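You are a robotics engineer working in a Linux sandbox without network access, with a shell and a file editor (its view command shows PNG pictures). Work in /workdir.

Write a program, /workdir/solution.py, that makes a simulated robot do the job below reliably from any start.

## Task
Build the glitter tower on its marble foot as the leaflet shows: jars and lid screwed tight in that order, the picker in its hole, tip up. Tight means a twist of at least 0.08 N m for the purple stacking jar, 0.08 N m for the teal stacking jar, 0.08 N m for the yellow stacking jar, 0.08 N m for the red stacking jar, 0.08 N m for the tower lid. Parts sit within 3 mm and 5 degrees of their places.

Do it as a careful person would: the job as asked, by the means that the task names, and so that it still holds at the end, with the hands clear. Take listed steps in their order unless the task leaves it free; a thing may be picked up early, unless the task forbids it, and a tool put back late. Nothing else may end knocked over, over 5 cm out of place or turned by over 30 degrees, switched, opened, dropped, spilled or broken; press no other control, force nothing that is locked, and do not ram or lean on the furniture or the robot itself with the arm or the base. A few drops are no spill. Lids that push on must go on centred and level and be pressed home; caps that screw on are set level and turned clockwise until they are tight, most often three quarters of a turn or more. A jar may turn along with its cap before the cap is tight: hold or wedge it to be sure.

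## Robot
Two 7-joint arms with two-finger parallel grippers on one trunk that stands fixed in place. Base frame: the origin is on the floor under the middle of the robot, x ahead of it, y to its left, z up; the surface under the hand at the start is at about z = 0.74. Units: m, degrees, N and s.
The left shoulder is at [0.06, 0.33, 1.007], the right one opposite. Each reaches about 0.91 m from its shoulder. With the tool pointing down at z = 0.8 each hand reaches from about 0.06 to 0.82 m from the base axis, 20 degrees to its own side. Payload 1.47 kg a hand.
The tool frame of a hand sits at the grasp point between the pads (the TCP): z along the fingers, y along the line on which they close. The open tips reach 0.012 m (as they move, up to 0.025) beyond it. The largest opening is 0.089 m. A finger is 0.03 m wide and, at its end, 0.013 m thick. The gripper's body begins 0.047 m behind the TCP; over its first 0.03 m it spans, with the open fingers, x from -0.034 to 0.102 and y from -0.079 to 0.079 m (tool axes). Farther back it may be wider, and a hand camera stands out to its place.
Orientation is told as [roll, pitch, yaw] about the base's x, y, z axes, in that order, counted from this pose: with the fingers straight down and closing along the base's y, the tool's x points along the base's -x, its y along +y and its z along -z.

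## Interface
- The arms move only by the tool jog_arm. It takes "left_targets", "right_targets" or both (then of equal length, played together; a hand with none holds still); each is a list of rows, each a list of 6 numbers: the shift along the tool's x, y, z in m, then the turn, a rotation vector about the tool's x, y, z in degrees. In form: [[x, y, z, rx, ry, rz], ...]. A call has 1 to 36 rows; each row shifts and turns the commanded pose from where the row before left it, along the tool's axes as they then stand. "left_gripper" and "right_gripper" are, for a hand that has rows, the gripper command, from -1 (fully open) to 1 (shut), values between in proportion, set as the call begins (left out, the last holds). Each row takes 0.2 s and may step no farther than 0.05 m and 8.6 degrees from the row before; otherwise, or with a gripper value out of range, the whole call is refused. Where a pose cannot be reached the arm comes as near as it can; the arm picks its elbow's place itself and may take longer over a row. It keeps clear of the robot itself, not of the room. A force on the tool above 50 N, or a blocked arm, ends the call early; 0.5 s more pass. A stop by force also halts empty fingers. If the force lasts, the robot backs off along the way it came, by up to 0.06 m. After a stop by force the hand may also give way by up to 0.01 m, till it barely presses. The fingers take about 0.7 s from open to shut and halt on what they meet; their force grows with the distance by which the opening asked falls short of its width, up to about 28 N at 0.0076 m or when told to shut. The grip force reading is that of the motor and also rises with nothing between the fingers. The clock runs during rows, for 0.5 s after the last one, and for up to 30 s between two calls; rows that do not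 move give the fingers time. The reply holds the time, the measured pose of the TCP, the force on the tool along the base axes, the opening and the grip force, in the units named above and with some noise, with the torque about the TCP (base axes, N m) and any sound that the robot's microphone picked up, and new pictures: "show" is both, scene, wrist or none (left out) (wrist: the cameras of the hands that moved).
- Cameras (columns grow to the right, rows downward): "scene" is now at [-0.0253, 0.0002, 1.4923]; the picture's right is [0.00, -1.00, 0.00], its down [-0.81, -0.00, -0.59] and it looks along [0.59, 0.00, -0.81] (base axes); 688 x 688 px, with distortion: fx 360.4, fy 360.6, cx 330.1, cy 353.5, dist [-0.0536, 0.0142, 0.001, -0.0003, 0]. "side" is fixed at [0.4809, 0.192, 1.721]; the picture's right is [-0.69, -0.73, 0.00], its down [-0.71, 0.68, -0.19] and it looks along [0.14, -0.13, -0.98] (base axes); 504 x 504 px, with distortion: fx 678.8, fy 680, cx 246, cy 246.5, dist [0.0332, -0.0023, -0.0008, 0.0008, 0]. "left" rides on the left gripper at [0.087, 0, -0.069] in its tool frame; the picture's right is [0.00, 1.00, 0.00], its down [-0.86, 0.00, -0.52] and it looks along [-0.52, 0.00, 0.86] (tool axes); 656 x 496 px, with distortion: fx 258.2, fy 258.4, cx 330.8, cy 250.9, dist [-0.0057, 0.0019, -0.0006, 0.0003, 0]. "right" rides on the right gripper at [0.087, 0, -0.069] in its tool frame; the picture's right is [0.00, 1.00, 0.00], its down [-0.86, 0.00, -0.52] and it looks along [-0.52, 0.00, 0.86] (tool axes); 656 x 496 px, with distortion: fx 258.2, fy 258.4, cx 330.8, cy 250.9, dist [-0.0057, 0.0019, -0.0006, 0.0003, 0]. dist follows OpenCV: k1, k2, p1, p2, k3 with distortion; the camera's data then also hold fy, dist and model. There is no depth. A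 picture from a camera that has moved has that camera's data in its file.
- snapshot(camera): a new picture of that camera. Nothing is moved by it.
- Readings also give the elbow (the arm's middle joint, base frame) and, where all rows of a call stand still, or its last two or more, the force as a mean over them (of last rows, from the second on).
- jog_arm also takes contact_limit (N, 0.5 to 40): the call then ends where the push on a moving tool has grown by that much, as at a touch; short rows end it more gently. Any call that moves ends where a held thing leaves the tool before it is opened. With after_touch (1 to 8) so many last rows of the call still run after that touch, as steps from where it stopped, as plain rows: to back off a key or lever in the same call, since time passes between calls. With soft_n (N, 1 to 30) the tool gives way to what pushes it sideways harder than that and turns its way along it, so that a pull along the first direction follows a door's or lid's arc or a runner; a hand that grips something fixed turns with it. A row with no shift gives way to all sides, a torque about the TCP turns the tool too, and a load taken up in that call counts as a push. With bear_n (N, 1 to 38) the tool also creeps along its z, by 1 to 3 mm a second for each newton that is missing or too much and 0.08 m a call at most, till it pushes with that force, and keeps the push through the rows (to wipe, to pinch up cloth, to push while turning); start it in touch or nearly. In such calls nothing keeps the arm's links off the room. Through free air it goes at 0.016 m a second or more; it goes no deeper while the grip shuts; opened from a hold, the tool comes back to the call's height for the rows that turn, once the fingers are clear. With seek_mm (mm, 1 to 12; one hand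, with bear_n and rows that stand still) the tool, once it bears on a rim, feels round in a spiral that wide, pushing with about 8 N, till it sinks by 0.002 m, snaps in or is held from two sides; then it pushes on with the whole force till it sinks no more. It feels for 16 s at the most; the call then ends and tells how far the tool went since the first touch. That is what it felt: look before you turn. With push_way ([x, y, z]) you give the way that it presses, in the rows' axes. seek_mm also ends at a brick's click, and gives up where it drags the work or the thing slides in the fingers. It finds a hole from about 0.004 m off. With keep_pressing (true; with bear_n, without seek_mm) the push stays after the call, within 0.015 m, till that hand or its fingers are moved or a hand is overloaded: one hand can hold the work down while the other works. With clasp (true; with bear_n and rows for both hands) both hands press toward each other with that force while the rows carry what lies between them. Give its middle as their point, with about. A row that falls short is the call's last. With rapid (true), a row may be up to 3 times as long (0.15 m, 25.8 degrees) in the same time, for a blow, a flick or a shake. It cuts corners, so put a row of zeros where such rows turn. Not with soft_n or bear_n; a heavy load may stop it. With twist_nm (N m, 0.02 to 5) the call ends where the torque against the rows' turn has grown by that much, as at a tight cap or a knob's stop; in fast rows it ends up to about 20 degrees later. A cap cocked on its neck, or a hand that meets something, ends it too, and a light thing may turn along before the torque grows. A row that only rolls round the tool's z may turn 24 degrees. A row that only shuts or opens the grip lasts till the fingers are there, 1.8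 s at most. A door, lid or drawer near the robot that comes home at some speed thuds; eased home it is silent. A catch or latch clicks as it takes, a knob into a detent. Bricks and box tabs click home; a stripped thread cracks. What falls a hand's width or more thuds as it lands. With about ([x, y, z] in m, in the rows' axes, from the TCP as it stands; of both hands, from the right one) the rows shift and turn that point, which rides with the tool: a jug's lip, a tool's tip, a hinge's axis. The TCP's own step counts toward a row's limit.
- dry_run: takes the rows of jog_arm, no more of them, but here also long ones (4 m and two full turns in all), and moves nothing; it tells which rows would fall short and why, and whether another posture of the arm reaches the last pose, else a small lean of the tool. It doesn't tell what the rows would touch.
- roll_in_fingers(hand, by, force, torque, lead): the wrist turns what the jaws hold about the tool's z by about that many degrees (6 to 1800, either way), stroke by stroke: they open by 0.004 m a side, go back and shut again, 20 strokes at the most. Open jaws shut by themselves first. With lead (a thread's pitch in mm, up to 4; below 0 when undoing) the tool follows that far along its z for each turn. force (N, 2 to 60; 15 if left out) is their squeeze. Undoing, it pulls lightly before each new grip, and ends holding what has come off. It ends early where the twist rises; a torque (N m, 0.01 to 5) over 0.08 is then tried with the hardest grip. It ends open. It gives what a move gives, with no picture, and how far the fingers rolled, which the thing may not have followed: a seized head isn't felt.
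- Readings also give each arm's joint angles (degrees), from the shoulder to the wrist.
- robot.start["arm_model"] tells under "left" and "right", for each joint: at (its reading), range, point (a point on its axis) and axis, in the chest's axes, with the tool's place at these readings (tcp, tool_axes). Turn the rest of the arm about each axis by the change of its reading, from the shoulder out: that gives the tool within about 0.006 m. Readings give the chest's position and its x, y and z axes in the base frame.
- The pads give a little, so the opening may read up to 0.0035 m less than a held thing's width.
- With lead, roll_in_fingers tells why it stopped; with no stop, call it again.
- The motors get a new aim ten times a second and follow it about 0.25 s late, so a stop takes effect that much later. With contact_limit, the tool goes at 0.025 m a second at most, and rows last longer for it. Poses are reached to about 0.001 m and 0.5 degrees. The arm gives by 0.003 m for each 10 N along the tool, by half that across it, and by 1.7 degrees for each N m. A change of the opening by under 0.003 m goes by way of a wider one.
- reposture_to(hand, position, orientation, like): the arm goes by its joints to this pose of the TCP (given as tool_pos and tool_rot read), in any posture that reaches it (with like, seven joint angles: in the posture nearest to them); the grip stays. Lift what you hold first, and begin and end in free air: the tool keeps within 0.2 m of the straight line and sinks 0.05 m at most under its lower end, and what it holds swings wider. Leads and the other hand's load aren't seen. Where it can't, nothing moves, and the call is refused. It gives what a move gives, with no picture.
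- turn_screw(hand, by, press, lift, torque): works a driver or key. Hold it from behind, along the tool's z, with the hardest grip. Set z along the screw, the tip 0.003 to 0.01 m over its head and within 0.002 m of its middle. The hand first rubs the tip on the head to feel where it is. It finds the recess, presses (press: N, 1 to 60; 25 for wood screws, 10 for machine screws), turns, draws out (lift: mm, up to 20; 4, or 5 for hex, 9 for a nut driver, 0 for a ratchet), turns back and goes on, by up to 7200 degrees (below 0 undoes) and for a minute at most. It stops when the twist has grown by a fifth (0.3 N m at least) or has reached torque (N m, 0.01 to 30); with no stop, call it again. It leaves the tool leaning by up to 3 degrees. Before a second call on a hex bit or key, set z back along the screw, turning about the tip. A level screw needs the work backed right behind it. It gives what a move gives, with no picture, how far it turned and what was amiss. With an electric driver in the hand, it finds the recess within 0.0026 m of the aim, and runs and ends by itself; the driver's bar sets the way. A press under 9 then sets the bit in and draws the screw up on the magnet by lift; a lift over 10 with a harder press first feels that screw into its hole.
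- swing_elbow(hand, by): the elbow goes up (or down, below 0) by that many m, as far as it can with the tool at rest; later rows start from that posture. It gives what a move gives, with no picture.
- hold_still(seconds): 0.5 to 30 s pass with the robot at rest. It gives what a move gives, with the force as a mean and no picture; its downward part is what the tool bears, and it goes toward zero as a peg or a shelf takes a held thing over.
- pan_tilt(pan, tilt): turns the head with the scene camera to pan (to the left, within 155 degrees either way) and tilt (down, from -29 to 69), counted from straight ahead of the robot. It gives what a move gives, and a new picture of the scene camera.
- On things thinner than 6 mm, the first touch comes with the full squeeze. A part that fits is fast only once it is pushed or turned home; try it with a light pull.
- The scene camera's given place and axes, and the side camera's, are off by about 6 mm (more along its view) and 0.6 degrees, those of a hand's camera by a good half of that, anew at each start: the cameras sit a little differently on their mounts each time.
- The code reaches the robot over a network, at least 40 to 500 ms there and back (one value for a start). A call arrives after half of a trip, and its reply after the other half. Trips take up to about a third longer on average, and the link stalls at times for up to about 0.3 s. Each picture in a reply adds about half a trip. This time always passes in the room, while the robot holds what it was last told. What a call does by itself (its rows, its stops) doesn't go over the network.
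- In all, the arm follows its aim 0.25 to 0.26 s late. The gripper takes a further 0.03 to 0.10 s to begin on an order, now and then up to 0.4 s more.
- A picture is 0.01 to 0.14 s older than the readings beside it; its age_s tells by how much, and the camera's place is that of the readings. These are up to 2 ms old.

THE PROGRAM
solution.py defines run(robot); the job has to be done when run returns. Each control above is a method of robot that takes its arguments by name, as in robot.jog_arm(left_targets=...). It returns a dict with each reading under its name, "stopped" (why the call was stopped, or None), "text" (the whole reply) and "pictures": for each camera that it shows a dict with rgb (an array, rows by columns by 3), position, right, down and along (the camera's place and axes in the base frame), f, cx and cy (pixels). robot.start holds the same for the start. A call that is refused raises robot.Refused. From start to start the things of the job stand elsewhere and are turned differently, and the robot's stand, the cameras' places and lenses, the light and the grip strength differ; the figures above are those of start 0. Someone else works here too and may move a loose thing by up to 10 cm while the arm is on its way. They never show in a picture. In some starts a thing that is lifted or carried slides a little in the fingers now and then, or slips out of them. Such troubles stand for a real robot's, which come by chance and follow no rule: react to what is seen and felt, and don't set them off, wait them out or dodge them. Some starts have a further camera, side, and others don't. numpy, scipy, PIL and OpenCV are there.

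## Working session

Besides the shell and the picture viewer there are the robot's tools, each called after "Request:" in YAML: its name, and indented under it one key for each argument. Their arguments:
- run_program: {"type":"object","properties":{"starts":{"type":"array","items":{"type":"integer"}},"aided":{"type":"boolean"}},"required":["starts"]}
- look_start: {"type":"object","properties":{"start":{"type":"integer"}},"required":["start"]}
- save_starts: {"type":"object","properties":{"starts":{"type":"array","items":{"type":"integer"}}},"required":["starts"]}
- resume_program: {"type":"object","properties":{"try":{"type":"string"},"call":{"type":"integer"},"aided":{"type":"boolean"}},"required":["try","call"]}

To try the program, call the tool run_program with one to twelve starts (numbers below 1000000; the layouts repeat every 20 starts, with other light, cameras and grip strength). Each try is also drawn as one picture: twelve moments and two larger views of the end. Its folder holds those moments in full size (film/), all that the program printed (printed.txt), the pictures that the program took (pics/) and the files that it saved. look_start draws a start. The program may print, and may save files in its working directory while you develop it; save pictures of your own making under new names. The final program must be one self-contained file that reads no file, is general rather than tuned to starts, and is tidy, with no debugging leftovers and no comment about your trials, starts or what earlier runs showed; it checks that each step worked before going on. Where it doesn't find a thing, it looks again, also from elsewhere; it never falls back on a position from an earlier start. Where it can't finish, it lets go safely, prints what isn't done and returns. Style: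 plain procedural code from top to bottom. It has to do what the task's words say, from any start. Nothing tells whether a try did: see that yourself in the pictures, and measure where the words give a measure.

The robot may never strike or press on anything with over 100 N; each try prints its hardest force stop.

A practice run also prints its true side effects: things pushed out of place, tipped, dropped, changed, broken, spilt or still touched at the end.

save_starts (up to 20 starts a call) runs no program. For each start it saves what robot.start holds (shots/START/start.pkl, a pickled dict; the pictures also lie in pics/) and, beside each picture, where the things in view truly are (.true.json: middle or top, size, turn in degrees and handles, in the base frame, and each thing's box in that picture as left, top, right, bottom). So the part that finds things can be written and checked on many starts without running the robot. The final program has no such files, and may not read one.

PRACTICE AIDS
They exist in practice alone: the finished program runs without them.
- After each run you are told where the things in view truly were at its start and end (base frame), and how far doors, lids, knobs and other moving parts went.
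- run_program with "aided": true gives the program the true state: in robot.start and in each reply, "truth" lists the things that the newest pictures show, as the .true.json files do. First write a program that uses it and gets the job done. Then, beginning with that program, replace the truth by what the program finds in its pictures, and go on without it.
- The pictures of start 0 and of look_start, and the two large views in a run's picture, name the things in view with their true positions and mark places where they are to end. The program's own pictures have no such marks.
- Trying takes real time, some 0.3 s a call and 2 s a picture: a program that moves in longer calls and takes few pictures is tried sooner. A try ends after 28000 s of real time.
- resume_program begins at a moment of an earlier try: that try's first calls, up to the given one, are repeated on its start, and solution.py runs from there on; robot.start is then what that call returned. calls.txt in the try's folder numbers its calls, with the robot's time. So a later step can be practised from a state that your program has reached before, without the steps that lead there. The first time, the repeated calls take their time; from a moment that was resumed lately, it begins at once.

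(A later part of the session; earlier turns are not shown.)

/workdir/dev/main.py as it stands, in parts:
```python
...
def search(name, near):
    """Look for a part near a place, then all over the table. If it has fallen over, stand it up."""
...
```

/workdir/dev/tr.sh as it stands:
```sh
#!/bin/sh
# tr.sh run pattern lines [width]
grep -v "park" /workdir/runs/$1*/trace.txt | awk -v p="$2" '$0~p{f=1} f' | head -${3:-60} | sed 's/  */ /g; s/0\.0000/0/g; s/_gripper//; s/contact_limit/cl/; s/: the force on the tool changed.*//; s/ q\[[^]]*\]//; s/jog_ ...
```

Request:
run_program:
  starts: [1,3,4,5,6,11,12,13,7,8,9,10]
  aided: true

```text
start 1: the program ran to its end; ended at 616 s after 383 calls; force stops 0; side effects: none; picture: runs/024_start1/film.png
truly, at the start (base frame, m): marble foot middle [0.651, 0.267, 0.751], turned -94.0 degrees; black stacking jar middle [0.628, 0.108, 0.756], turned -130.0 degrees; gem picker middle [0.574, -0.018, 0.758], turned -135.0 degrees; purple stacking jar middle [0.804, 0.311, 0.756], turned 145.0 degrees; teal stacking jar middle [0.66, 0.029, 0.756], turned -38.0 degrees; yellow stacking jar middle [0.832, 0.212, 0.756], turned 3.0 degrees; red stacking jar middle [0.442, 0.024, 0.756], turned 85.0 degrees; tower lid middle [0.514, 0.181, 0.747], turned -93.0 degrees; picker rest middle [0.567, -0.011, 0.749], turned -135.0 degrees; glitter tower leaflet middle [0.814, -0.101, 0.873], turned -118.0 degrees
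truly, at the end (base frame, m): marble foot middle [0.651, 0.267, 0.751], turned -94.0 degrees; black stacking jar middle [0.653, 0.288, 0.769], turned -148.0 degrees; gem picker middle [0.648, 0.225, 0.802], turned -94.0 degrees; purple stacking jar middle [0.653, 0.288, 0.795], turned 54.0 degrees; teal stacking jar middle [0.653, 0.288, 0.821], turned -65.0 degrees; yellow stacking jar middle [0.653, 0.288, 0.848], turned -55.0 degrees; red stacking jar middle [0.653, 0.288, 0.874], turned 56.0 degrees; tower lid middle [0.653, 0.288, 0.891], turned -133.0 degrees; tiger nail tip middle [0.875, 0.411, 0.771], turned -135.0 degrees; leopard nail tip middle [0.9, 0.436, 0.771], turned -135.0 degrees; snake nail tip middle [0.925, 0.461, 0.771], turned -135.0 degrees; glitter tower leaflet middle [0.814, -0.101, 0.873], turned -118.0 degrees; picker rest middle [0.567, -0.011, 0.749], turned -135.0 degrees; tip holder middle [0.925, 0.461, 0.75], turned -135.0 degrees
Not done: the picker part was not found standing
cpu 1071 57 built 6

start 3: the program ran to its end; ended at 672 s after 397 calls; force stops 0; side effects: none; picture: runs/024_start3/film.png
truly, at the start (base frame, m): marble foot middle [0.56, 0.03, 0.751], turned 128.0 degrees; black stacking jar middle [0.757, 0.074, 0.756], turned -124.0 degrees; gem picker middle [0.489, -0.119, 0.758], turned -126.0 degrees; purple stacking jar middle [0.743, 0.334, 0.756], turned -78.0 degrees; teal stacking jar middle [0.465, 0.156, 0.756], turned -28.0 degrees; yellow stacking jar middle [0.648, -0.04, 0.756], turned 118.0 degrees; red stacking jar middle [0.39, -0.075, 0.756], turned -58.0 degrees; tower lid middle [0.7, 0.124, 0.747], turned 104.0 degrees; picker rest middle [0.481, -0.113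, 0.749], turned -126.0 degrees
truly, at the end (base frame, m): marble foot middle [0.561, 0.029, 0.751], turned 128.0 degrees; black stacking jar middle [0.572, 0.013, 0.769], turned -169.0 degrees; gem picker middle [0.535, 0.063, 0.802], turned 115.0 degrees; purple stacking jar middle [0.572, 0.013, 0.795], turned 170.0 degrees; teal stacking jar middle [0.572, 0.013, 0.821], turned -105.0 degrees; yellow stacking jar middle [0.572, 0.013, 0.848], turned -172.0 degrees; red stacking jar middle [0.572, 0.013, 0.874], turned -173.0 degrees; tower lid middle [0.572, 0.013, 0.891], turned 38.0 degrees; tiger nail tip middle [0.839, 0.376, 0.771], turned -135.0 degrees
Not done: the picker part was not found standing
cpu 1114 54 built 6

start 4: the program ran to its end; ended at 708 s after 395 calls; force stops 0; side effects: none; picture: runs/024_start4/film.png
truly, at the start (base frame, m): marble foot middle [0.734, 0.197, 0.751], turned -152.0 degrees; black stacking jar middle [0.789, 0.077, 0.756], turned -141.0 degrees; gem picker middle [0.58, -0.048, 0.758], turned -135.0 degrees; purple stacking jar middle [0.572, 0.215, 0.756], turned 116.0 degrees; teal stacking jar middle [0.597, -0.173, 0.756], turned 71.0 degrees; yellow stacking jar middle [0.67, 0.058, 0.756], turned 129.0 degrees; red stacking jar middle [0.724, -0.099, 0.756], turned 73.0 degrees; tower lid middle [0.832, 0.264, 0.747], turned -105.0 degrees; picker rest middle [0.573, -0.041, 0.749], turned -135.0 degrees
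truly, at the end (base frame, m): marble foot middle [0.696, 0.202, 0.751], turned -144.0 degrees; black stacking jar middle [0.712, 0.214, 0.769], turned 157.0 degrees; gem picker middle [0.662, 0.177, 0.802], turned -144.0 degrees; purple stacking jar middle [0.712, 0.214, 0.795], turned 8.0 degrees; teal stacking jar middle [0.712, 0.214, 0.821], turned 6.0 degrees; yellow stacking jar middle [0.712, 0.214, 0.848], turned 49.0 degrees; red stacking jar middle [0.712, 0.214, 0.874], turned 10.0 degrees; tower lid middle [0.712, 0.214, 0.891], turned 172.0 degrees; picker rest middle [0.573, -0.041, 0.749], turned -135.0 degrees
truly, parts that move: light switch rocker turns from -7 (shut) to 7 (open) degrees: 7 at the start, 7 to 7 on the way, 7 at the end
Not done: the picker part was not found standing
cpu 1140 62 built 6

start 5: the program ran to its end; ended at 796 s after 443 calls; force stops 0; side effects: none; picture: runs/024_start5/film.png
truly, at the start (base frame, m): marble foot middle [0.715, 0.272, 0.751], turned -1.0 degrees; black stacking jar middle [0.689, 0.123, 0.756], turned 50.0 degrees; gem picker middle [0.475, -0.053, 0.758], turned -155.0 degrees; purple stacking jar middle [0.537, 0.011, 0.756], turned 151.0 degrees; teal stacking jar middle [0.589, 0.067, 0.756], turned -179.0 degrees; yellow stacking jar middle [0.805, 0.032, 0.756], turned 129.0 degrees; red stacking jar middle [0.598, -0.075, 0.756], turned -45.0 degrees; tower lid middle [0.853, 0.244, 0.747], turned -152.0 degrees; picker rest middle [0.471, -0.045, 0.749], turned -155.0 degrees
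truly, at the end (base frame, m): marble foot middle [0.717, 0.271, 0.751], turned -1.0 degrees; black stacking jar middle [0.698, 0.272, 0.769], turned 46.0 degrees; gem picker middle [0.759, 0.27, 0.802], turned -1.0 degrees; purple stacking jar middle [0.698, 0.272, 0.795], turned 159.0 degrees; teal stacking jar middle [0.698, 0.272, 0.821], turned 151.0 degrees; yellow stacking jar middle [0.698, 0.272, 0.848], turned 100.0 degrees; red stacking jar middle [0.698, 0.272, 0.874], turned 134.0 degrees; tower lid middle [0.698, 0.272, 0.891], turned 157.0 degrees; picker rest middle [0.471, -0.045, 0.749], turned -155.0 degrees
Not done: the picker part was not found standing
cpu 1317 61 built 6

start 6: the program ran to its end; ended at 582 s after 301 calls; force stops 0; side effects: none; picture: runs/024_start6/film.png
truly, at the start (base frame, m): marble foot middle [0.632, 0.073, 0.751], turned 110.0 degrees; black stacking jar middle [0.671, -0.054, 0.756], turned -149.0 degrees; gem picker middle [0.548, -0.123, 0.758], turned -116.0 degrees; purple stacking jar middle [0.512, 0.012, 0.756], turned 101.0 degrees; teal stacking jar middle [0.442, 0.05, 0.756], turned 154.0 degrees; yellow stacking jar middle [0.818, 0.195, 0.756], turned -79.0 degrees; red stacking jar middle [0.727, 0.17, 0.756], turned -124.0 degrees; tower lid middle [0.795, 0.119, 0.747], turned -57.0 degrees; picker rest middle [0.539, -0.119, 0.749], turned -116.0 degrees; glitter tower leaflet middle [0.813, -0.138, 0.873], turned -135.0 degrees
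truly, at the end (base frame, m): marble foot middle [0.632, 0.072, 0.751], turned 109.0 degrees; black stacking jar middle [0.722, 0.023, 0.76], turned -7.0 degrees; gem picker middle [0.548, -0.123, 0.758], turned -116.0 degrees; purple stacking jar middle [0.718, -0.003, 0.76], turned 172.0 degrees; teal stacking jar middle [0.715, -0.029, 0.76], turned -7.0 degrees; yellow stacking jar middle [0.712, -0.055, 0.76], turned -7.0 degrees; red stacking jar middle [0.708, -0.081, 0.76], turned -7.0 degrees; tower lid middle [0.731, 0.145, 0.747], turned 45.0 degrees; picker rest middle [0.539, -0.119, 0.749], turned -116.0 degrees; glitter tower leaflet middle [0.813, -0.138, 0.873], turned -135.0 degrees; tiger nail tip middle [0.875, 0.341, 0.771], turned -135.0 degrees; leopard nail tip middle [0.9, 0.366, 0.771], turned -135.0 degrees
Not done: the lid part did not get tight
cpu 982 49 built 5

start 11: the program ran to its end; ended at 592 s after 354 calls; force stops 0; side effects: none; picture: runs/024_start11/film.png
truly, at the start (base frame, m): marble foot middle [0.667, 0.06, 0.751], turned -5.0 degrees; black stacking jar middle [0.541, 0.131, 0.756], turned -50.0 degrees; gem picker middle [0.563, -0.094, 0.758], turned -138.0 degrees; purple stacking jar middle [0.565, 0.237, 0.756], turned -140.0 degrees; teal stacking jar middle [0.432, 0.014, 0.756], turned 136.0 degrees; yellow stacking jar middle [0.616, -0.044, 0.756], turned -31.0 degrees; red stacking jar middle [0.485, 0.179, 0.756], turned -8.0 degrees; tower lid middle [0.68, 0.252, 0.747], turned 87.0 degrees; picker rest middle [0.557, -0.087, 0.749], turned -138.0 degrees; glitter tower leaflet middle [0.819, -0.113, 0.873], turned -134.0 degrees
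truly, at the end (base frame, m): marble foot middle [0.651, 0.067, 0.751], turned -9.0 degrees; black stacking jar middle [0.631, 0.07, 0.769], turned -73.0 degrees; gem picker middle [0.692, 0.06, 0.802], turned -9.0 degrees; purple stacking jar middle [0.631, 0.07, 0.795], turned 135.0 degrees; teal stacking jar middle [0.631, 0.07, 0.821], turned 90.0 degrees; yellow stacking jar middle [0.631, 0.07, 0.848], turned 69.0 degrees; red stacking jar middle [0.631, 0.07, 0.874], turned -110.0 degrees; tower lid middle [0.631, 0.07, 0.891], turned 22.0 degrees
Not done: the picker part was not found standing
cpu 1029 48 built 6

start 12: the program ran to its end; ended at 170 s after 101 calls; force stops 0; side effects: none; picture: runs/024_start12/film.png
truly, at the start (base frame, m): marble foot middle [0.659, 0.269, 0.751], turned 163.0 degrees; black stacking jar middle [0.708, 0.114, 0.756], turned 130.0 degrees; gem picker middle [0.595, -0.075, 0.758], turned -135.0 degrees; purple stacking jar middle [0.769, 0.018, 0.756], turned -25.0 degrees; teal stacking jar middle [0.579, -0.177, 0.756], turned 86.0 degrees; yellow stacking jar middle [0.562, 0.197, 0.756], turned 62.0 degrees; red stacking jar middle [0.502, 0.055, 0.756], turned 31.0 degrees; tower lid middle [0.87, 0.19, 0.747], turned -30.0 degrees; picker rest middle [0.588, -0.068, 0.749], turned -135.0 degrees; light switch rocker middle [0.695, -0.483, 1.193], turned to 7.0 degrees (shut -7.0, open 7.0)
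truly, at the end (base frame, m): marble foot middle [0.659, 0.269, 0.751], turned 163.0 degrees; black stacking jar middle [0.677, 0.262, 0.769], turned 136.0 degrees; gem picker middle [0.595, -0.075, 0.758], turned -135.0 degrees; purple stacking jar middle [0.651, 0.034, 0.756], turned -27.0 degrees; teal stacking jar middle [0.516, -0.122, 0.756], turned 75.0 degrees; yellow stacking jar middle [0.562, 0.197, 0.756], turned 62.0 degrees; red stacking jar middle [0.502, 0.055, 0.756], turned 31.0 degrees; tower lid middle [0.716, 0.375, 0.747], turned -36.0 degrees; tiger nail tip middle [0.875, 0.411, 0.771], turned -135.0 degrees; leopard nail tip middle [0.9, 0.436, 0.771], turned -135.0 degrees; snake nail tip middle [0.925, 0.461, 0.771], turned -135.0 degrees; tip holder middle [0.925, 0.461, 0.75], turned -135.0 degrees; cheetah nail tip middle [0.95, 0.486, 0.771], turned -135.0 degrees; picker rest middle [0.588, -0.068, 0.749], turned -135.0 degrees; glitter tower leaflet middle [0.902, -0.065, 0.873], turned -131.0 degrees; zebra nail tip middle [0.975, 0.511, 0.771], turned -135.0 degrees
truly, parts that move: light switch rocker turns from -7 (shut) to 7 (open) degrees: 7 at the start, 7 to 7 on the way, 7 at the end
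Not done: the fallen black part can't be reached
cpu 350 40 built 0

start 13: the program ran to its end; ended at 761 s after 381 calls; force stops 0; side effects: none; picture: runs/024_start13/film.png
truly, at the start (base frame, m): marble foot middle [0.533, 0.099, 0.751], turned -25.0 degrees; black stacking jar middle [0.67, 0.352, 0.756], turned -94.0 degrees; gem picker middle [0.452, -0.04, 0.758], turned -148.0 degrees; purple stacking jar middle [0.753, 0.264, 0.756], turned 4.0 degrees; teal stacking jar middle [0.659, 0.05, 0.756], turned -153.0 degrees; yellow stacking jar middle [0.696, -0.01, 0.756], turned 101.0 degrees; red stacking jar middle [0.656, 0.207, 0.756], turned -123.0 degrees; tower lid middle [0.894, 0.247, 0.747], turned 84.0 degrees; picker rest middle [0.447, -0.032, 0.749], turned -148.0 degrees
truly, at the end (base frame, m): marble foot middle [0.535, 0.098, 0.751], turned -25.0 degrees; black stacking jar middle [0.518, 0.107, 0.769], turned -31.0 degrees; gem picker middle [0.573, 0.08, 0.802], turned -25.0 degrees; purple stacking jar middle [0.518, 0.107, 0.795], turned 24.0 degrees; teal stacking jar middle [0.518, 0.107, 0.821], turned -114.0 degrees; yellow stacking jar middle [0.518, 0.107, 0.848], turned -178.0 degrees; red stacking jar middle [0.518, 0.107, 0.874], turned -71.0 degrees; tower lid middle [0.518, 0.107, 0.891], turned 114.0 degrees; picker rest middle [0.448, -0.032, 0.749], turned -148.0 degrees
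Not done: the picker part was not found standing
cpu 1191 54 built 6

start 7: the program ran to its end; ended at 572 s after 372 calls; force stops 0; side effects: none; picture: runs/024_start7/film.png
truly, at the start (base frame, m): marble foot middle [0.657, 0.129, 0.751], turned 0.0 degrees; black stacking jar middle [0.644, -0.046, 0.756], turned -151.0 degrees; gem picker middle [0.463, -0.074, 0.758], turned -126.0 degrees; purple stacking jar middle [0.67, 0.28, 0.756], turned 119.0 degrees; teal stacking jar middle [0.477, 0.12, 0.756], turned 24.0 degrees; yellow stacking jar middle [0.535, 0.214, 0.756], turned -52.0 degrees; red stacking jar middle [0.695, 0.015, 0.756], turned -129.0 degrees; tower lid middle [0.765, 0.25, 0.747], turned -7.0 degrees; picker rest middle [0.456, -0.069, 0.749], turned -126.0 degrees
truly, at the end (base frame, m): marble foot middle [0.658, 0.129, 0.751], turned 0.0 degrees; black stacking jar middle [0.638, 0.129, 0.769], turned 137.0 degrees; gem picker middle [0.7, 0.129, 0.802], turned 0.0 degrees; purple stacking jar middle [0.638, 0.129, 0.795], turned 19.0 degrees; teal stacking jar middle [0.638, 0.129, 0.821], turned -44.0 degrees; yellow stacking jar middle [0.638, 0.129, 0.848], turned -136.0 degrees; red stacking jar middle [0.638, 0.129, 0.874], turned 143.0 degrees; tower lid middle [0.638, 0.129, 0.891], turned -124.0 degrees; picker rest middle [0.456, -0.069, 0.749], turned -126.0 degrees
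Not done: the picker part was not found standing
cpu 1041 51 built 6

start 8: the program ran to its end; ended at 381 s after 179 calls; force stops 0; side effects: none; picture: runs/024_start8/film.png
truly, at the start (base frame, m): marble foot middle [0.523, 0.085, 0.751], turned 128.0 degrees; black stacking jar middle [0.657, 0.19, 0.756], turned 51.0 degrees; gem picker middle [0.504, -0.094, 0.758], turned -152.0 degrees; purple stacking jar middle [0.675, 0.106, 0.756], turned -46.0 degrees; teal stacking jar middle [0.419, -0.132, 0.756], turned -177.0 degrees; yellow stacking jar middle [0.706, 0.28, 0.756], turned -146.0 degrees; red stacking jar middle [0.758, 0.172, 0.756], turned -114.0 degrees; tower lid middle [0.649, 0.015, 0.747], turned -124.0 degrees; picker rest middle [0.5, -0.086, 0.749], turned -152.0 degrees; glitter tower leaflet middle [0.777, -0.188, 0.873], turned -121.0 degrees
truly, at the end (base frame, m): marble foot middle [0.523, 0.085, 0.751], turned 128.0 degrees; black stacking jar middle [0.586, 0.217, 0.76], turned 53.0 degrees; gem picker middle [0.504, -0.094, 0.758], turned -152.0 degrees; purple stacking jar middle [0.675, 0.106, 0.756], turned -46.0 degrees; teal stacking jar middle [0.419, -0.132, 0.756], turned -177.0 degrees; yellow stacking jar middle [0.706, 0.28, 0.756], turned -146.0 degrees; red stacking jar middle [0.758, 0.172, 0.756], turned -114.0 degrees; tower lid middle [0.649, 0.015, 0.747], turned -124.0 degrees
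Not done: the black part was not found standing
cpu 598 88 built 0

start 9: the program ran to its end; ended at 192 s after 134 calls; force stops 0; side effects: none; picture: runs/024_start9/film.png
truly, at the start (base frame, m): marble foot middle [0.59, 0.069, 0.751], turned -20.0 degrees; black stacking jar middle [0.709, -0.04, 0.756], turned -50.0 degrees; gem picker middle [0.538, -0.083, 0.758], turned -96.0 degrees; purple stacking jar middle [0.411, 0.009, 0.756], turned 176.0 degrees; teal stacking jar middle [0.664, 0.165, 0.756], turned -61.0 degrees; yellow stacking jar middle [0.695, -0.144, 0.756], turned -25.0 degrees; red stacking jar middle [0.736, 0.116, 0.756], turned -26.0 degrees; tower lid middle [0.782, 0.006, 0.747], turned 22.0 degrees; picker rest middle [0.528, -0.082, 0.749], turned -96.0 degrees
truly, at the end (base frame, m): marble foot middle [0.59, 0.069, 0.751], turned -20.0 degrees; black stacking jar middle [0.709, -0.04, 0.756], turned -50.0 degrees; gem picker middle [0.538, -0.083, 0.758], turned -96.0 degrees; purple stacking jar middle [0.411, 0.009, 0.756], turned 176.0 degrees; teal stacking jar middle [0.671, 0.249, 0.756], turned -139.0 degrees; yellow stacking jar middle [0.695, -0.144, 0.756], turned -25.0 degrees; red stacking jar middle [0.736, 0.116, 0.756], turned -26.0 degrees; tower lid middle [0.782, 0.006, 0.747], turned 22.0 degrees; tiger nail tip middle [0.875, 0.341, 0.771], turned -135.0 degrees; leopard nail tip middle [0.9, 0.366, 0.771], turned -135.0 degrees; snake nail tip middle [0.925, 0.39, 0.771], turned -135.0 degrees; tip holder middle [0.925, 0.39, 0.75], turned -135.0 degrees; cheetah nail tip middle [0.95, 0.415, 0.771], turned -135.0 degrees; picker rest middle [0.528, -0.082, 0.749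], turned -96.0 degrees
Not done: the teal part was not found standing
cpu 379 32 built 0

start 10: the program ran to its end; ended at 1444 s after 767 calls; force stops 0; side effects: none; picture: runs/024_start10/film.png
truly, at the start (base frame, m): marble foot middle [0.683, 0.142, 0.751], turned -57.0 degrees; black stacking jar middle [0.505, 0.151, 0.756], turned 120.0 degrees; gem picker middle [0.581, 0.028, 0.758], turned -168.0 degrees; purple stacking jar middle [0.819, 0.264, 0.756], turned -176.0 degrees; teal stacking jar middle [0.761, 0.21, 0.756], turned 67.0 degrees; yellow stacking jar middle [0.704, 0.397, 0.756], turned -49.0 degrees; red stacking jar middle [0.62, 0.29, 0.756], turned 111.0 degrees; tower lid middle [0.716, 0.273, 0.747], turned -138.0 degrees; picker rest middle [0.579, 0.037, 0.749], turned -168.0 degrees
truly, at the end (base frame, m): marble foot middle [0.683, 0.141, 0.751], turned -57.0 degrees; black stacking jar middle [0.672, 0.158, 0.769], turned 58.0 degrees; gem picker middle [0.581, 0.028, 0.758], turned -168.0 degrees; purple stacking jar middle [0.672, 0.158, 0.795], turned 33.0 degrees; teal stacking jar middle [0.672, 0.158, 0.821], turned 45.0 degrees; yellow stacking jar middle [0.672, 0.158, 0.848], turned -171.0 degrees; red stacking jar middle [0.672, 0.158, 0.874], turned 109.0 degrees; tower lid middle [0.54, 0.19, 0.747], turned -123.0 degrees; picker rest middle [0.579, 0.037, 0.749], turned -168.0 degrees; glitter tower leaflet middle [0.853, -0.085, 0.873], turned -132.0 degrees
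Not done: the lid part could not be set on
cpu 2357 86 built 5
```

```bash
cd /workdir; grep -n "picker_stands" runs/024_start*/trace.txt | cut -c1-120; sh dev/tr.sh 024_start6 "add_level lid" 70 230
```

```text
runs/024_start1/trace.txt:759: 543.0 #325   = picker_stands -> False
runs/024_start11/trace.txt:671: 514.6 #295   = picker_stands -> False
runs/024_start13/trace.txt:764: 652.0 #314   = picker_stands -> False
runs/024_start3/trace.txt:774: 586.5 #332   = picker_stands -> False
runs/024_start4/trace.txt:799: 636.4 #345   = picker_stands -> False
runs/024_start5/trace.txt:907: 711.0 #384   = picker_stands -> False
runs/024_start7/trace.txt:748: 507.3 #314   = picker_stands -> False
 534.9 #277 > add_level lid
 534.9 #277 = grasp_pose left lid (0) 5 -> ([0.6400 0.2142 0.7670 0 0 164],0.0219)
 534.9 #277 > take left lid [0.6400 0.2142 0.7670 0 0 164]
 534.9 #278 l n7 [0.6373,0.0524,0.9605] r[-0.2,0.0,149.0] F[0.2,0.0,0.1] w0.0579 g0.2 
 538.0 #279 l n6 [0.6405,0.2151,0.9455] r[-0.2,0.1,163.3] F[-0.2,0.8,-0.4] w0.0579 g0.1 {'left': -0.3}
 540.1 #280 l n5 [0.6406,0.2149,0.8111] r[-0.2,0.0,163.3] F[0.0,0.7,0.6] w0.0579 g0.0 
 542.0 #281 snap {'camera': 'left'}
 542.0 #281 = observe lid[0.6396 0.2145 0]
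 542.0 #282 l n1 [0.6402,0.2146,0.8017] r[0.0,-0.2,163.9] F[-0.7,-0.4,0.2] w0.0579 g0.1 
 544.2 #283 snap {'camera': 'left'}
 544.2 #283 = fit_round {..} lid [0.6396 0.2145 0.7670 0 0 164] 0.7400 -> ([0.6396 0.2145 -0],0.0002)
 544.2 #284 l n9 [0.6399,0.2141,0.7681] r[0.0,-0.2,163.8] F[-0.2,-0.5,-0.1] w0.0579 g0.0 {'cl': 6}
 547.5 #285 l n3 [0.6403,0.2141,0.7685] r[-0.1,-0.1,163.8] F[0.3,0.2,2.0] w0.0397 g27.8 {'left': 1.0}
 549.2 #286 snap {'camera': 'left'}
 549.2 #286 TRUE tower lid [0.64, 0.214, 0.747] 0 -52.0
 549.2 #286 = fit_round {..} lid [0.6396 0.2145 0.7670 0 0 164] 0.7400 0.5500 -> ([0.6403 0.2141 0],0.0004)
 549.2 #286 < take [0.0001 0 0.0285]
 549.2 #286 > set_on lid [0.0001 0 0.0285]
 549.2 #287 l n6 [0.6382,0.2134,0.9445] r[0.0,-0.3,163.8] F[0.5,0.6,-0.4] w0.0397 g28.2 
 552.0 #288 l n7 [0.6402,0.2147,0.9451] r[-0.1,-0.1,-61.4] F[0.5,0.4,-0.4] w0.0397 g27.9 
 554.3 #289 l n6 [0.6375,0.0533,0.9682] r[-0.1,-0.3,-75.7] F[0.4,0.2,0.3] w0.0397 g27.3 
 556.6 #290 snap {'camera': 'left'}
 556.6 #290 TRUE tower lid [0.638, 0.053, 0.947] 0 69.0
 556.6 #290 = fit_round {..} lid [0.6375 0.0532 0.9397] 0.9397 0.5500 -> ([0.6367 0.0542 -0],-0.0001)
 556.6 #290 = offset_in_hand {..} lid [0.0001 0 0.0285] -> [0.0012 -0.0005 0.0285]
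 556.6 #290 = fit_round {..} red [0.6389 0.0527] 0.8578 0.5500 -> ([0.6392 0.0528 -0],0.0001)
 556.6 #290 = find_axis {..} -> True
 556.6 #291 l n4 [0.6408,0.0522,0.9242] r[-0.1,-0.2,-75.7] F[-0.4,0.7,-0.5] w0.0397 g27.3 
 559.0 #291 > feel_in [0.6400 0.0518 0.9233 0 0 284] 0.0013 0.9093 3 <function set_on.<locals>.<lambda> at 0x7f8f8ea43ce0>
 559.0 #292 l n1 [0.6406,0.052,0.9243] r[-0.1,-0.3,-75.6] F[1.0,0.6,-0.7] w0.0397 g27.3 
 560.1 #293 l n12 [0.6402,0.0515,0.9184] r[-0.1,-0.2,-75.7] F[0.1,-0.2,0.5] w0.0392 g27.4 {'cl': 3} !! stopped in row 8 (left hand)
 562.7 #293 > thread_takes 270
 562.7 #294 l n21 [0.6411,0.0493,0.9168] r[-0.8,-0.5,14.3] F[-0.3,-0.7,8.4] w0.0396 g27.7 {'bear_n': 8, 'twist_nm': 0.3}
 567.8 #294 < thread_takes True
 567.8 #294 < feel_in True
 567.8 #294 < set_on True
 567.8 #294 > screw_down lid
 567.8 #295 l n4 [0.6398,0.051,0.9173] r[-0.3,-0.2,14.3] F[0.0,0.0,1.8] w0.0396 g27.9 {'bear_n': 1}
 569.6 #296 l n3 [0.6399,0.0522,0.9164] r[-0.3,-0.2,14.3] F[-0.4,-0.7,0.1] w0.0577 g0.1 {'left': -0.3}
 571.2 #297 l n14 [0.6398,0.0524,0.9168] r[0.2,-0.2,-75.4] F[0.0,-0.1,1.1] w0.0577 g0.0 
 574.9 #298 l n1 [0.6394,0.0523,0.9149] r[-0.2,0.3,-75.7] F[0.1,-0.1,-0.6] w0.0577 g0.1 
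 576.0 #299 l n3 [0.6389,0.052,0.9143] r[-0.2,0.4,-75.7] F[-0.4,0.6,0.0] w0.0 g23.3 {'left': 1.0}
 577.9 #300 l n4 [0.6389,0.0521,0.9121] r[-0.2,0.4,-75.7] F[0.0,-0.3,-0.4] w0.0 g22.5 {'bear_n': 1}
 579.6 #301 l n3 [0.6389,0.0521,0.9122] r[-0.2,0.4,-75.7] F[1.0,0.0,0.5] w0.0581 g0.1 {'left': -0.3}
```

```bash
cd /workdir; ls runs/024_start6 runs/024_start6/film; tail -12 runs/024_start6/calls.txt | cut -c1-250; grep -n "#29[0-9]\|#30[0-9]" runs/024_start6/trace.txt | grep "jog_" | cut -c1-260
```

```text
runs/024_start6:
calls.txt
film
film.png
pics
printed.txt
room.png
solution.py
state_109.pkl
state_147.pkl
state_198.pkl
state_238.pkl
state_277.pkl
state_30.pkl
state_82.pkl
trace.txt

runs/024_start6/film:
00_0s.png
01_21s.png
02_45s.png
03_90s.png
04_118s.png
05_153s.png
06_193s.png
07_244s.png
08_307s.png
09_384s.png
10_479s.png
11_582s.png
290 557.0 s snapshot
291 559.0 s jog_arm
292 560.1 s jog_arm
293 562.7 s jog_arm
294 567.8 s jog_arm
295 569.6 s jog_arm
296 571.2 s jog_arm
297 574.9 s jog_arm
298 576.0 s jog_arm
299 577.9 s jog_arm
300 579.6 s jog_arm
301 581.9 s jog_arm
716: 556.6 #291     jog_ l n4 [0.6408,0.0522,0.9242] r[-0.1,-0.2,-75.7] F[-0.4,0.7,-0.5] T[0.03,-0.01,-0.02] w0.0397 g27.3 q[32,37,-9,72,6,71,127] 
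718: 559.0 #292       jog_ l n1 [0.6406,0.052,0.9243] r[-0.1,-0.3,-75.6] F[1.0,0.6,-0.7] T[0.0,0.04,-0.02] w0.0397 g27.3 q[32,37,-9,72,6,71,127] 
719: 560.1 #293       jog_ l n12 [0.6402,0.0515,0.9184] r[-0.1,-0.2,-75.7] F[0.1,-0.2,0.5] T[0.02,0.01,-0.02] w0.0392 g27.4 q[32,38,-9,73,6,70,127] {'contact_limit': 3} !! stopped in row 8 (left hand): the force on the tool changed by as much as was asked; the
721: 562.7 #294         jog_ l n21 [0.6411,0.0493,0.9168] r[-0.8,-0.5,14.3] F[-0.3,-0.7,8.4] T[-0.22,-0.07,0.01] w0.0396 g27.7 q[2,42,36,73,-24,72,-127] {'bear_n': 8, 'twist_nm': 0.3}
726: 567.8 #295     jog_ l n4 [0.6398,0.051,0.9173] r[-0.3,-0.2,14.3] F[0.0,0.0,1.8] T[-0.07,-0.05,0.01] w0.0396 g27.9 q[2,42,36,73,-24,73,-127] {'bear_n': 1}
727: 569.6 #296     jog_ l n3 [0.6399,0.0522,0.9164] r[-0.3,-0.2,14.3] F[-0.4,-0.7,0.1] T[-0.02,0.03,0.01] w0.0577 g0.1 q[2,42,36,73,-24,72,-127] {'left_gripper': -0.3}
728: 571.2 #297     jog_ l n14 [0.6398,0.0524,0.9168] r[0.2,-0.2,-75.4] F[0.0,-0.1,1.1] T[-0.02,0.0,0.02] w0.0577 g0.0 q[33,37,-11,74,7,70,126] 
729: 574.9 #298     jog_ l n1 [0.6394,0.0523,0.9149] r[-0.2,0.3,-75.7] F[0.1,-0.1,-0.6] T[0.0,0.04,0.01] w0.0577 g0.1 q[33,38,-11,73,7,70,126] 
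730: 576.0 #299     jog_ l n3 [0.6389,0.052,0.9143] r[-0.2,0.4,-75.7] F[-0.4,0.6,0.0] T[-0.01,0.04,-0.01] w0.0 g23.3 q[33,38,-11,73,7,70,126] {'left_gripper': 1.0}
731: 577.9 #300     jog_ l n4 [0.6389,0.0521,0.9121] r[-0.2,0.4,-75.7] F[0.0,-0.3,-0.4] T[-0.01,0.01,0.0] w0.0 g22.5 q[33,38,-11,73,7,70,126] {'bear_n': 1}
732: 579.6 #301     jog_ l n3 [0.6389,0.0521,0.9122] r[-0.2,0.4,-75.7] F[1.0,0.0,0.5] T[0.0,0.01,0.03] w0.0581 g0.1 q[33,38,-11,73,7,70,126] {'left_gripper': -0.3}
```

View /workdir/runs/024_start6/film.png

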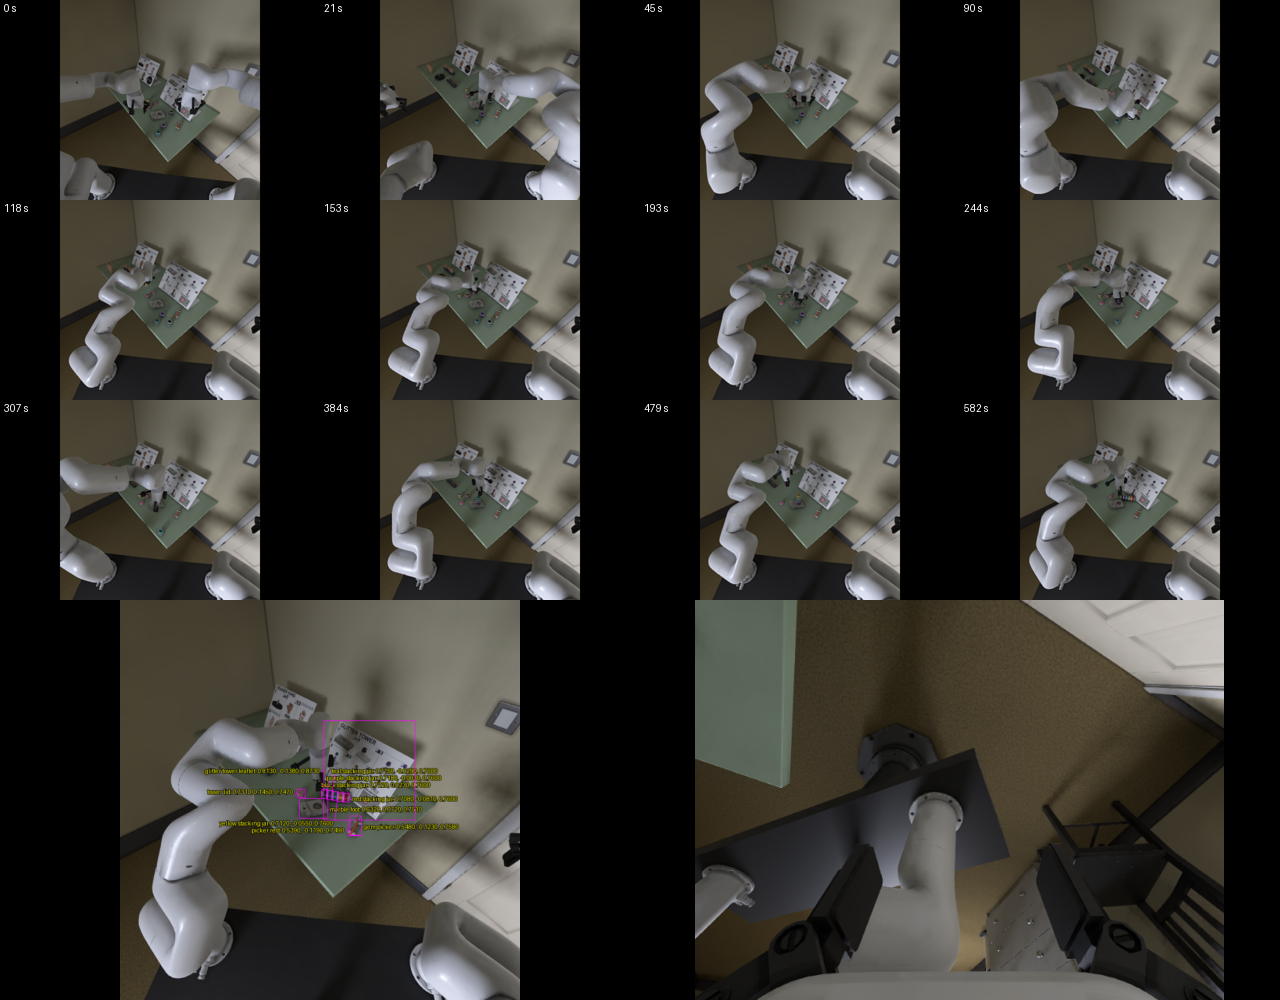

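```bash
cd /workdir; cat > dev/strokes.py <<'E'
import re,sys,glob,numpy as np
for p in sys.argv[1:]:
  for f in sorted(glob.glob('/workdir/runs/'+p+'/trace.txt')):
    print('==',f.split('/')[-2]); name=None; prev=None; axis=None; out=''
    for l in open(f):
        m=re.search(r'> add_level (\w+)',l)
        if m:
            if out: print(out)
            name=m.group(1); out=name[:3]+':'
        if 'stand_picker' in l: break
        m=re.search(r'fit_round \{\.\.\} (\w+) .* -> \(\[([\d.-]+) ([\d.-]+)',l)
        if m and m.group(1)!=name: axis=np.array([float(m.group(2)),float(m.group(3))])
        m=re.search(r'jog_ l n(\d+) (\[.*?\]) r(\[.*?\]) F(\[.*?\]) T(\[.*?\]) w([\d.-]+)',l)
        if not m: continue
        pos,rot,F,T=(np.array(eval(m.group(i))) for i in (2,3,4,5))
        if name and name!='black' and 'twist_nm' in l:
            d=(pos[:2]-axis)*1000
            out+=' | dz%.1f d(%.1f,%.1f) F%.0f/%.0f T%.2f%s'%((pos[2]-prev[2])*1000,*d,np.hypot(*F[:2]),F[2],np.hypot(*T[:2]),' STOP%d'%((rot[2]-prot[2])*-1%360) if 'torque' in l.split('!!')[-1] and '!!' in l else '')
        prev=pos; prot=rot
    print(out)
E
python3 dev/strokes.py '024_start[1367]' | cut -c1-260
```

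```text
== 024_start1
bla:
pur: | dz-2.6 d(2.8,-0.5) F2/8 T0.16 | dz-2.4 d(1.5,-0.7) F3/8 T0.24 | dz0.2 d(1.2,0.3) F1/0 T0.08 STOP5
tea: | dz-2.2 d(1.3,-1.4) F3/7 T0.14 | dz-2.2 d(0.3,-0.9) F4/8 T0.24 | dz0.1 d(1.2,-0.6) F4/3 T0.20 STOP7
yel: | dz-2.7 d(0.9,-0.1) F3/8 T0.20 | dz-2.5 d(0.0,-0.2) F3/8 T0.27 | dz0.2 d(0.4,-0.4) F1/2 T0.13 STOP8
red: | dz-2.2 d(1.2,-0.2) F3/9 T0.22 | dz-2.2 d(0.7,0.1) F1/7 T0.17 | dz0.1 d(0.5,-0.6) F1/1 T0.09 STOP9
lid: | dz-4.0 d(1.1,-1.5) F3/8 T0.25 | dz-2.4 d(1.1,-0.6) F2/8 T0.11 | dz0.0 d(-0.8,1.2) F0/2 T0.11 STOP8
== 024_start3
bla:
pur: | dz-2.4 d(0.0,0.5) F3/6 T0.14 | dz-2.2 d(0.3,-0.2) F2/7 T0.18 | dz-0.7 d(0.1,-0.3) F2/1 T0.07 STOP11
tea: | dz-2.5 d(0.6,0.2) F1/7 T0.04 | dz-2.2 d(1.5,-0.3) F1/8 T0.06 | dz0.1 d(0.9,0.0) F0/0 T0.05 STOP8
yel: | dz-2.4 d(0.1,-0.7) F4/7 T0.17 | dz-2.8 d(1.5,-0.7) F3/7 T0.18 | dz0.1 d(0.3,-0.3) F1/1 T0.06 STOP8
red: | dz-2.7 d(0.2,-0.6) F4/7 T0.34 | dz-2.5 d(1.1,-0.2) F3/8 T0.17 | dz-0.6 d(-0.4,-0.8) F0/1 T0.10 STOP72
lid: | dz-3.3 d(0.3,0.0) F1/9 T0.12 | dz-3.2 d(0.7,-0.5) F1/7 T0.08 | dz0.3 d(1.0,-0.7) F1/1 T0.13 STOP6
== 024_start6
bla:
pur: | dz-2.5 d(1.1,0.3) F2/6 T0.17 | dz-2.5 d(2.0,-0.1) F2/8 T0.06 | dz0.0 d(1.2,0.0) F0/1 T0.04 STOP10
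tea: | dz-2.2 d(0.5,-0.4) F3/7 T0.16 | dz-2.1 d(1.3,0.5) F3/7 T0.17 | dz0.3 d(1.2,0.8) F1/1 T0.10 STOP5
yel: | dz-2.4 d(0.6,0.6) F2/7 T0.19 | dz-2.5 d(1.3,0.3) F1/5 T0.04 | dz0.3 d(0.3,0.2) F0/0 T0.09 STOP6
red: | dz-2.5 d(0.9,0.0) F4/8 T0.30 | dz-2.4 d(1.1,0.0) F1/7 T0.09 | dz0.2 d(0.1,0.2) F1/3 T0.07 STOP7
lid: | dz-1.6 d(1.9,-3.5) F1/8 T0.23
== 024_start7
bla:
pur: | dz-2.6 d(-0.1,-0.3) F3/8 T0.19 | dz-2.2 d(0.3,0.1) F2/7 T0.13 | dz0.1 d(0.7,-0.3) F3/2 T0.13 STOP6
tea: | dz-2.3 d(-0.2,-0.3) F2/7 T0.18 | dz-2.4 d(0.3,0.0) F3/7 T0.19 | dz0.3 d(0.5,-1.3) F3/2 T0.13 STOP10
yel: | dz-2.5 d(-0.8,-0.5) F2/8 T0.20 | dz-2.5 d(0.6,0.2) F3/9 T0.27 | dz0.4 d(1.5,-1.8) F2/2 T0.11 STOP4
red: | dz-2.1 d(0.7,-0.3) F3/7 T0.25 | dz-2.3 d(0.1,-0.1) F2/7 T0.25 | dz0.1 d(-0.3,-0.1) F0/1 T0.06 STOP8
lid: | dz-2.5 d(1.0,-0.9) F1/7 T0.12 | dz-2.1 d(0.4,0.6) F1/8 T0.22 | dz0.1 d(0.8,-0.7) F1/1 T0.05 STOP11
```

```bash
cd /workdir; cat > dev/offs.py <<'E'
import re,sys,glob,numpy as np
rows=[]
for p in sys.argv[1:]:
  for f in sorted(glob.glob('/workdir/runs/'+p+'/trace.txt')):
    L=open(f).read().split('\n'); run=f.split('/')[-2]
    for i,l in enumerate(L):
        m=re.search(r'offset_in_hand \{\.\.\} (\w+) \[(.*?)\] -> \[(.*?)\]',l)
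        if not m or m.group(1)=='black': continue
        h,s=(np.array(list(map(float,m.group(k).split()))) for k in (2,3))
        rim=None;z=None;res=[]
        for k in L[i+1:i+60]:
            a=re.search(r'> feel_in \[(.*?)\]',k)
            if a: rim=float(a.group(1).split()[2])-0.005
            b=re.search(r'jog_ l n\d+ (\[.*?\]).*contact_limit.*stopped',k)
            if b and z is None: z=eval(b.group(1))[2]
            c=re.search(r'< thread_takes (\w+)',k)
            if c: res.append(c.group(1)[0])
            if '< feel_in' in k or 'offset_in_hand' in k: break
        if rim and z: rows.append((m.group(1),(s-h)*1000,(z-rim)*1000,''.join(res),run))
for n in ('jar','lid'):
    R=[r for r in rows if (r[0]=='lid')==(n=='lid')]
    print(n,len(R))
    for r in sorted(R,key=lambda r:r[1][0]):
        if n=='lid' or abs(r[1][0])>0.35 or r[1][2]>0.1 or r[3] not in('T',''): print('  %s dx %.1f y %.1f dz %.1f touch %.1f %s %s'%(r[0][:3],*r[1],r[2],r[3],r[4]))
    A=np.array([[*r[1],r[2]] for r in R]); print(np.median(A,0),A.std(0))
E
python3 dev/offs.py '024_*' | awk '!(/024_start10/ && /lid/ && c++>1)'
```

```text
jar 36
  pur dx -2.0 y 0.3 dz 0.0 touch -0.7 T 024_start11
  pur dx -1.7 y -0.1 dz 0.0 touch -1.2 T 024_start3
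  tea dx -1.3 y 0.0 dz 0.0 touch -1.3 T 024_start3
  yel dx -1.2 y -0.4 dz 0.0 touch -1.2 T 024_start6
  red dx -1.1 y -0.1 dz 0.0 touch -1.5 T 024_start1
  yel dx -0.9 y -0.3 dz 0.0 touch -1.3 T 024_start1
  red dx -0.8 y 0.1 dz 0.0 touch -1.3 T 024_start11
  red dx -0.4 y -0.3 dz 0.0 touch -1.3 T 024_start10
  pur dx 0.0 y -0.3 dz 2.7 touch -3.9 T 024_start1
  tea dx 0.0 y 0.2 dz 1.6 touch -2.8 T 024_start10
  tea dx 0.0 y -0.1 dz 1.3 touch -2.6 T 024_start11
  red dx 0.0 y 0.5 dz 2.8 touch 0.2 T 024_start3
  pur dx 0.0 y 0.9 dz 0.5 touch -1.5 T 024_start4
  tea dx 0.0 y 0.7 dz 2.1 touch -3.4 T 024_start4
  red dx 0.0 y -0.2 dz 2.5 touch -3.6 T 024_start6
  pur dx 0.0 y 0.1 dz 0.6 touch -1.7 T 024_start7
  tea dx 0.0 y 0.5 dz 1.6 touch -2.7 T 024_start7
  yel dx 0.0 y 0.6 dz 1.5 touch -2.6 T 024_start7
  red dx 0.0 y 0.5 dz 1.4 touch -2.6 T 024_start7
  yel dx 0.5 y -0.7 dz 0.0 touch -1.2 T 024_start13
  red dx 0.8 y -0.3 dz 0.0 touch -1.0 T 024_start5
  yel dx 1.0 y 0.3 dz 0.0 touch 0.4 FT 024_start5
  yel dx 1.1 y 0.1 dz 0.0 touch -1.4 T 024_start4
  pur dx 1.2 y 0.0 dz 0.0 touch -1.2 T 024_start10
  tea dx 1.3 y -0.5 dz 0.0 touch -1.1 T 024_start5
  tea dx 1.3 y 0.0 dz 0.0 touch -1.3 T 024_start1
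  pur dx 1.6 y -0.1 dz 0.0 touch 0.5 T 024_start5
  tea dx 1.9 y -1.2 dz 0.0 touch -1.3 T 024_start13
[ 0.  -0.1  0.  -1.3] [0.8684277  0.44301855 0.99341582 1.06818107]
lid 12
  lid dx -1.8 y 0.1 dz 0.0 touch -0.2 FFFFFFF 024_start10
  lid dx -1.6 y -0.1 dz 0.0 touch -0.3 FFFFFFF 024_start10
  lid dx -1.2 y 0.0 dz 0.0 touch -1.4 T 024_start5
  lid dx -0.7 y 0.6 dz 0.0 touch -1.5 T 024_start7
  lid dx -0.7 y 0.2 dz 0.0 touch -0.7 T 024_start3
  lid dx -0.1 y 0.4 dz 0.0 touch -0.2 T 024_start11
  lid dx 0.1 y 0.1 dz 0.0 touch -1.2 T 024_start4
  lid dx 0.9 y -0.6 dz 0.0 touch -0.3 T 024_start13
  lid dx 1.1 y -0.3 dz 0.0 touch -0.1 T 024_start1
  lid dx 1.1 y -0.5 dz 0.0 touch 0.1 T 024_start6
[ 0.    0.05  0.   -0.3 ] [0.96263527 0.34024093 0.         0.56248457]
```

```bash
cd /workdir; cat > dev/offs2.py <<'E'
import re,sys,glob,numpy as np
from scipy.spatial.transform import Rotation as Ro
for p in sys.argv[1:]:
  for f in sorted(glob.glob('/workdir/runs/'+p+'/trace.txt')):
    run=f.split('/')[-2][4:]; T={}; n=0
    for l in open(f):
        a=re.search(r'TRUE (?:tower )?(\w+).*?(\[.*?\]) (\S+) (\S+)',l)
        if a: T[a.group(1)]=(np.array(eval(a.group(2))),a.group(3))
        b=re.search(r'jog_ l n\d+ (\[.*?\]) r(\[.*?\])',l)
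        if b: pos,rot=np.array(eval(b.group(1))),eval(b.group(2))
        m=re.search(r'#(\d+).*offset_in_hand \{\.\.\} (\w+) \[(.*?)\] -> \[(.*?)\]',l)
        if m and n<7:
            n+=1
            h,s=(np.array(list(map(float,m.group(k).split())))*1000 for k in (3,4))
            R=Ro.from_euler('xyz',rot,degrees=True).as_matrix()*[-1,1,-1]
            c,t=T[m.group(2)]; o=(c-pos)@R*1000+[0,0,7 if m.group(2)=='lid' else 16]
            print('%s #%s %s held %.1f,%.1f seen %.1f,%.1f,%.1f true %.1f,%.1f,%.1f tilt %s'%(run,m.group(1),m.group(2)[:3],h[0],h[2],*s,*o,t))
E
python3 dev/offs2.py '024_start[1567]' 024_start3
```

```text
start1 #94 bla held 0.3,35.5 seen 0.6,-0.7,35.5 true -0.4,0.2,35.8 tilt 0
start1 #114 pur held 1.2,29.5 seen 1.2,-0.3,32.2 true 0.9,0.1,29.6 tilt 0
start1 #151 tea held 0.3,28.6 seen 1.6,-0.0,28.6 true -0.4,-0.5,29.0 tilt 0
start1 #190 yel held 0.6,28.7 seen -0.3,-0.3,28.7 true -0.4,-0.1,28.7 tilt 0
start1 #228 red held 0.4,28.7 seen -0.7,-0.1,28.7 true -0.6,-0.3,28.8 tilt 0
start1 #266 lid held 0.1,26.6 seen 1.2,-0.3,26.6 true -0.8,0.0,26.7 tilt 0
start5 #86 bla held -0.9,35.8 seen -1.3,0.5,35.8 true -1.7,0.4,35.6 tilt 0
start5 #108 pur held -0.0,29.6 seen 1.6,-0.1,29.6 true -0.6,-0.5,29.6 tilt 0
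start5 #146 tea held 0.1,30.0 seen 1.4,-0.5,30.0 true -0.4,0.3,30.0 tilt 0
start5 #186 yel held 1.4,28.5 seen 2.4,0.3,28.5 true 0.4,-0.4,28.2 tilt 0
start5 #289 red held 1.2,28.5 seen 2.0,-0.3,28.5 true 0.5,0.1,28.2 tilt 0
start5 #326 lid held 1.2,25.9 seen 0.0,-0.0,25.9 true -1.6,0.1,26.1 tilt 0
start6 #95 bla held -0.4,35.2 seen -1.1,0.2,35.2 true -0.2,0.2,35.0 tilt 0
start6 #121 pur held -1.0,28.1 seen -1.0,-0.2,26.5 true -0.5,-0.4,23.7 tilt 0
start6 #174 tea held -0.4,29.2 seen -0.7,-1.0,29.2 true -0.1,-0.1,29.6 tilt 0
start6 #211 yel held 0.6,28.5 seen -0.6,-0.4,28.5 true -0.0,-0.5,28.8 tilt 0
start6 #251 red held 0.1,29.2 seen 0.1,-0.2,31.7 true 0.3,0.2,29.0 tilt 0
start6 #290 lid held 0.1,28.5 seen 1.2,-0.5,28.5 true -0.3,0.4,28.2 tilt 0
start7 #75 bla held -0.9,35.1 seen -0.9,-0.3,35.1 true -1.2,-0.2,34.6 tilt 0
start7 #101 pur held 0.1,29.7 seen 0.1,0.1,30.3 true -0.7,-0.3,29.2 tilt 1
start7 #143 tea held 0.3,29.2 seen 0.3,0.5,30.8 true 0.0,0.5,29.3 tilt 0
start7 #180 yel held -0.1,29.0 seen -0.1,0.6,30.5 true -0.3,0.6,29.1 tilt 0
start7 #218 red held 0.6,28.6 seen 0.6,0.5,30.0 true -0.3,-0.1,28.8 tilt 0
start7 #257 lid held 1.3,26.4 seen 0.6,0.6,26.4 true -1.1,0.3,26.3 tilt 0
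start3 #70 bla held -0.1,34.2 seen -0.7,0.1,34.2 true -0.1,0.1,34.0 tilt 0
start3 #96 pur held 0.4,28.7 seen -1.3,-0.1,28.7 true 0.3,0.0,28.5 tilt 0
start3 #135 tea held -0.2,27.3 seen -1.5,-0.0,27.3 true -0.3,-0.3,27.6 tilt 0
start3 #197 yel held 0.0,29.1 seen -0.0,0.3,29.1 true 0.2,-0.1,30.1 tilt 0
start3 #236 red held 0.1,28.4 seen 0.1,0.5,31.2 true -0.0,0.3,32.2 tilt 0
start3 #275 lid held -0.5,25.5 seen -1.2,0.2,25.5 true -2.4,0.1,25.9 tilt 0
```

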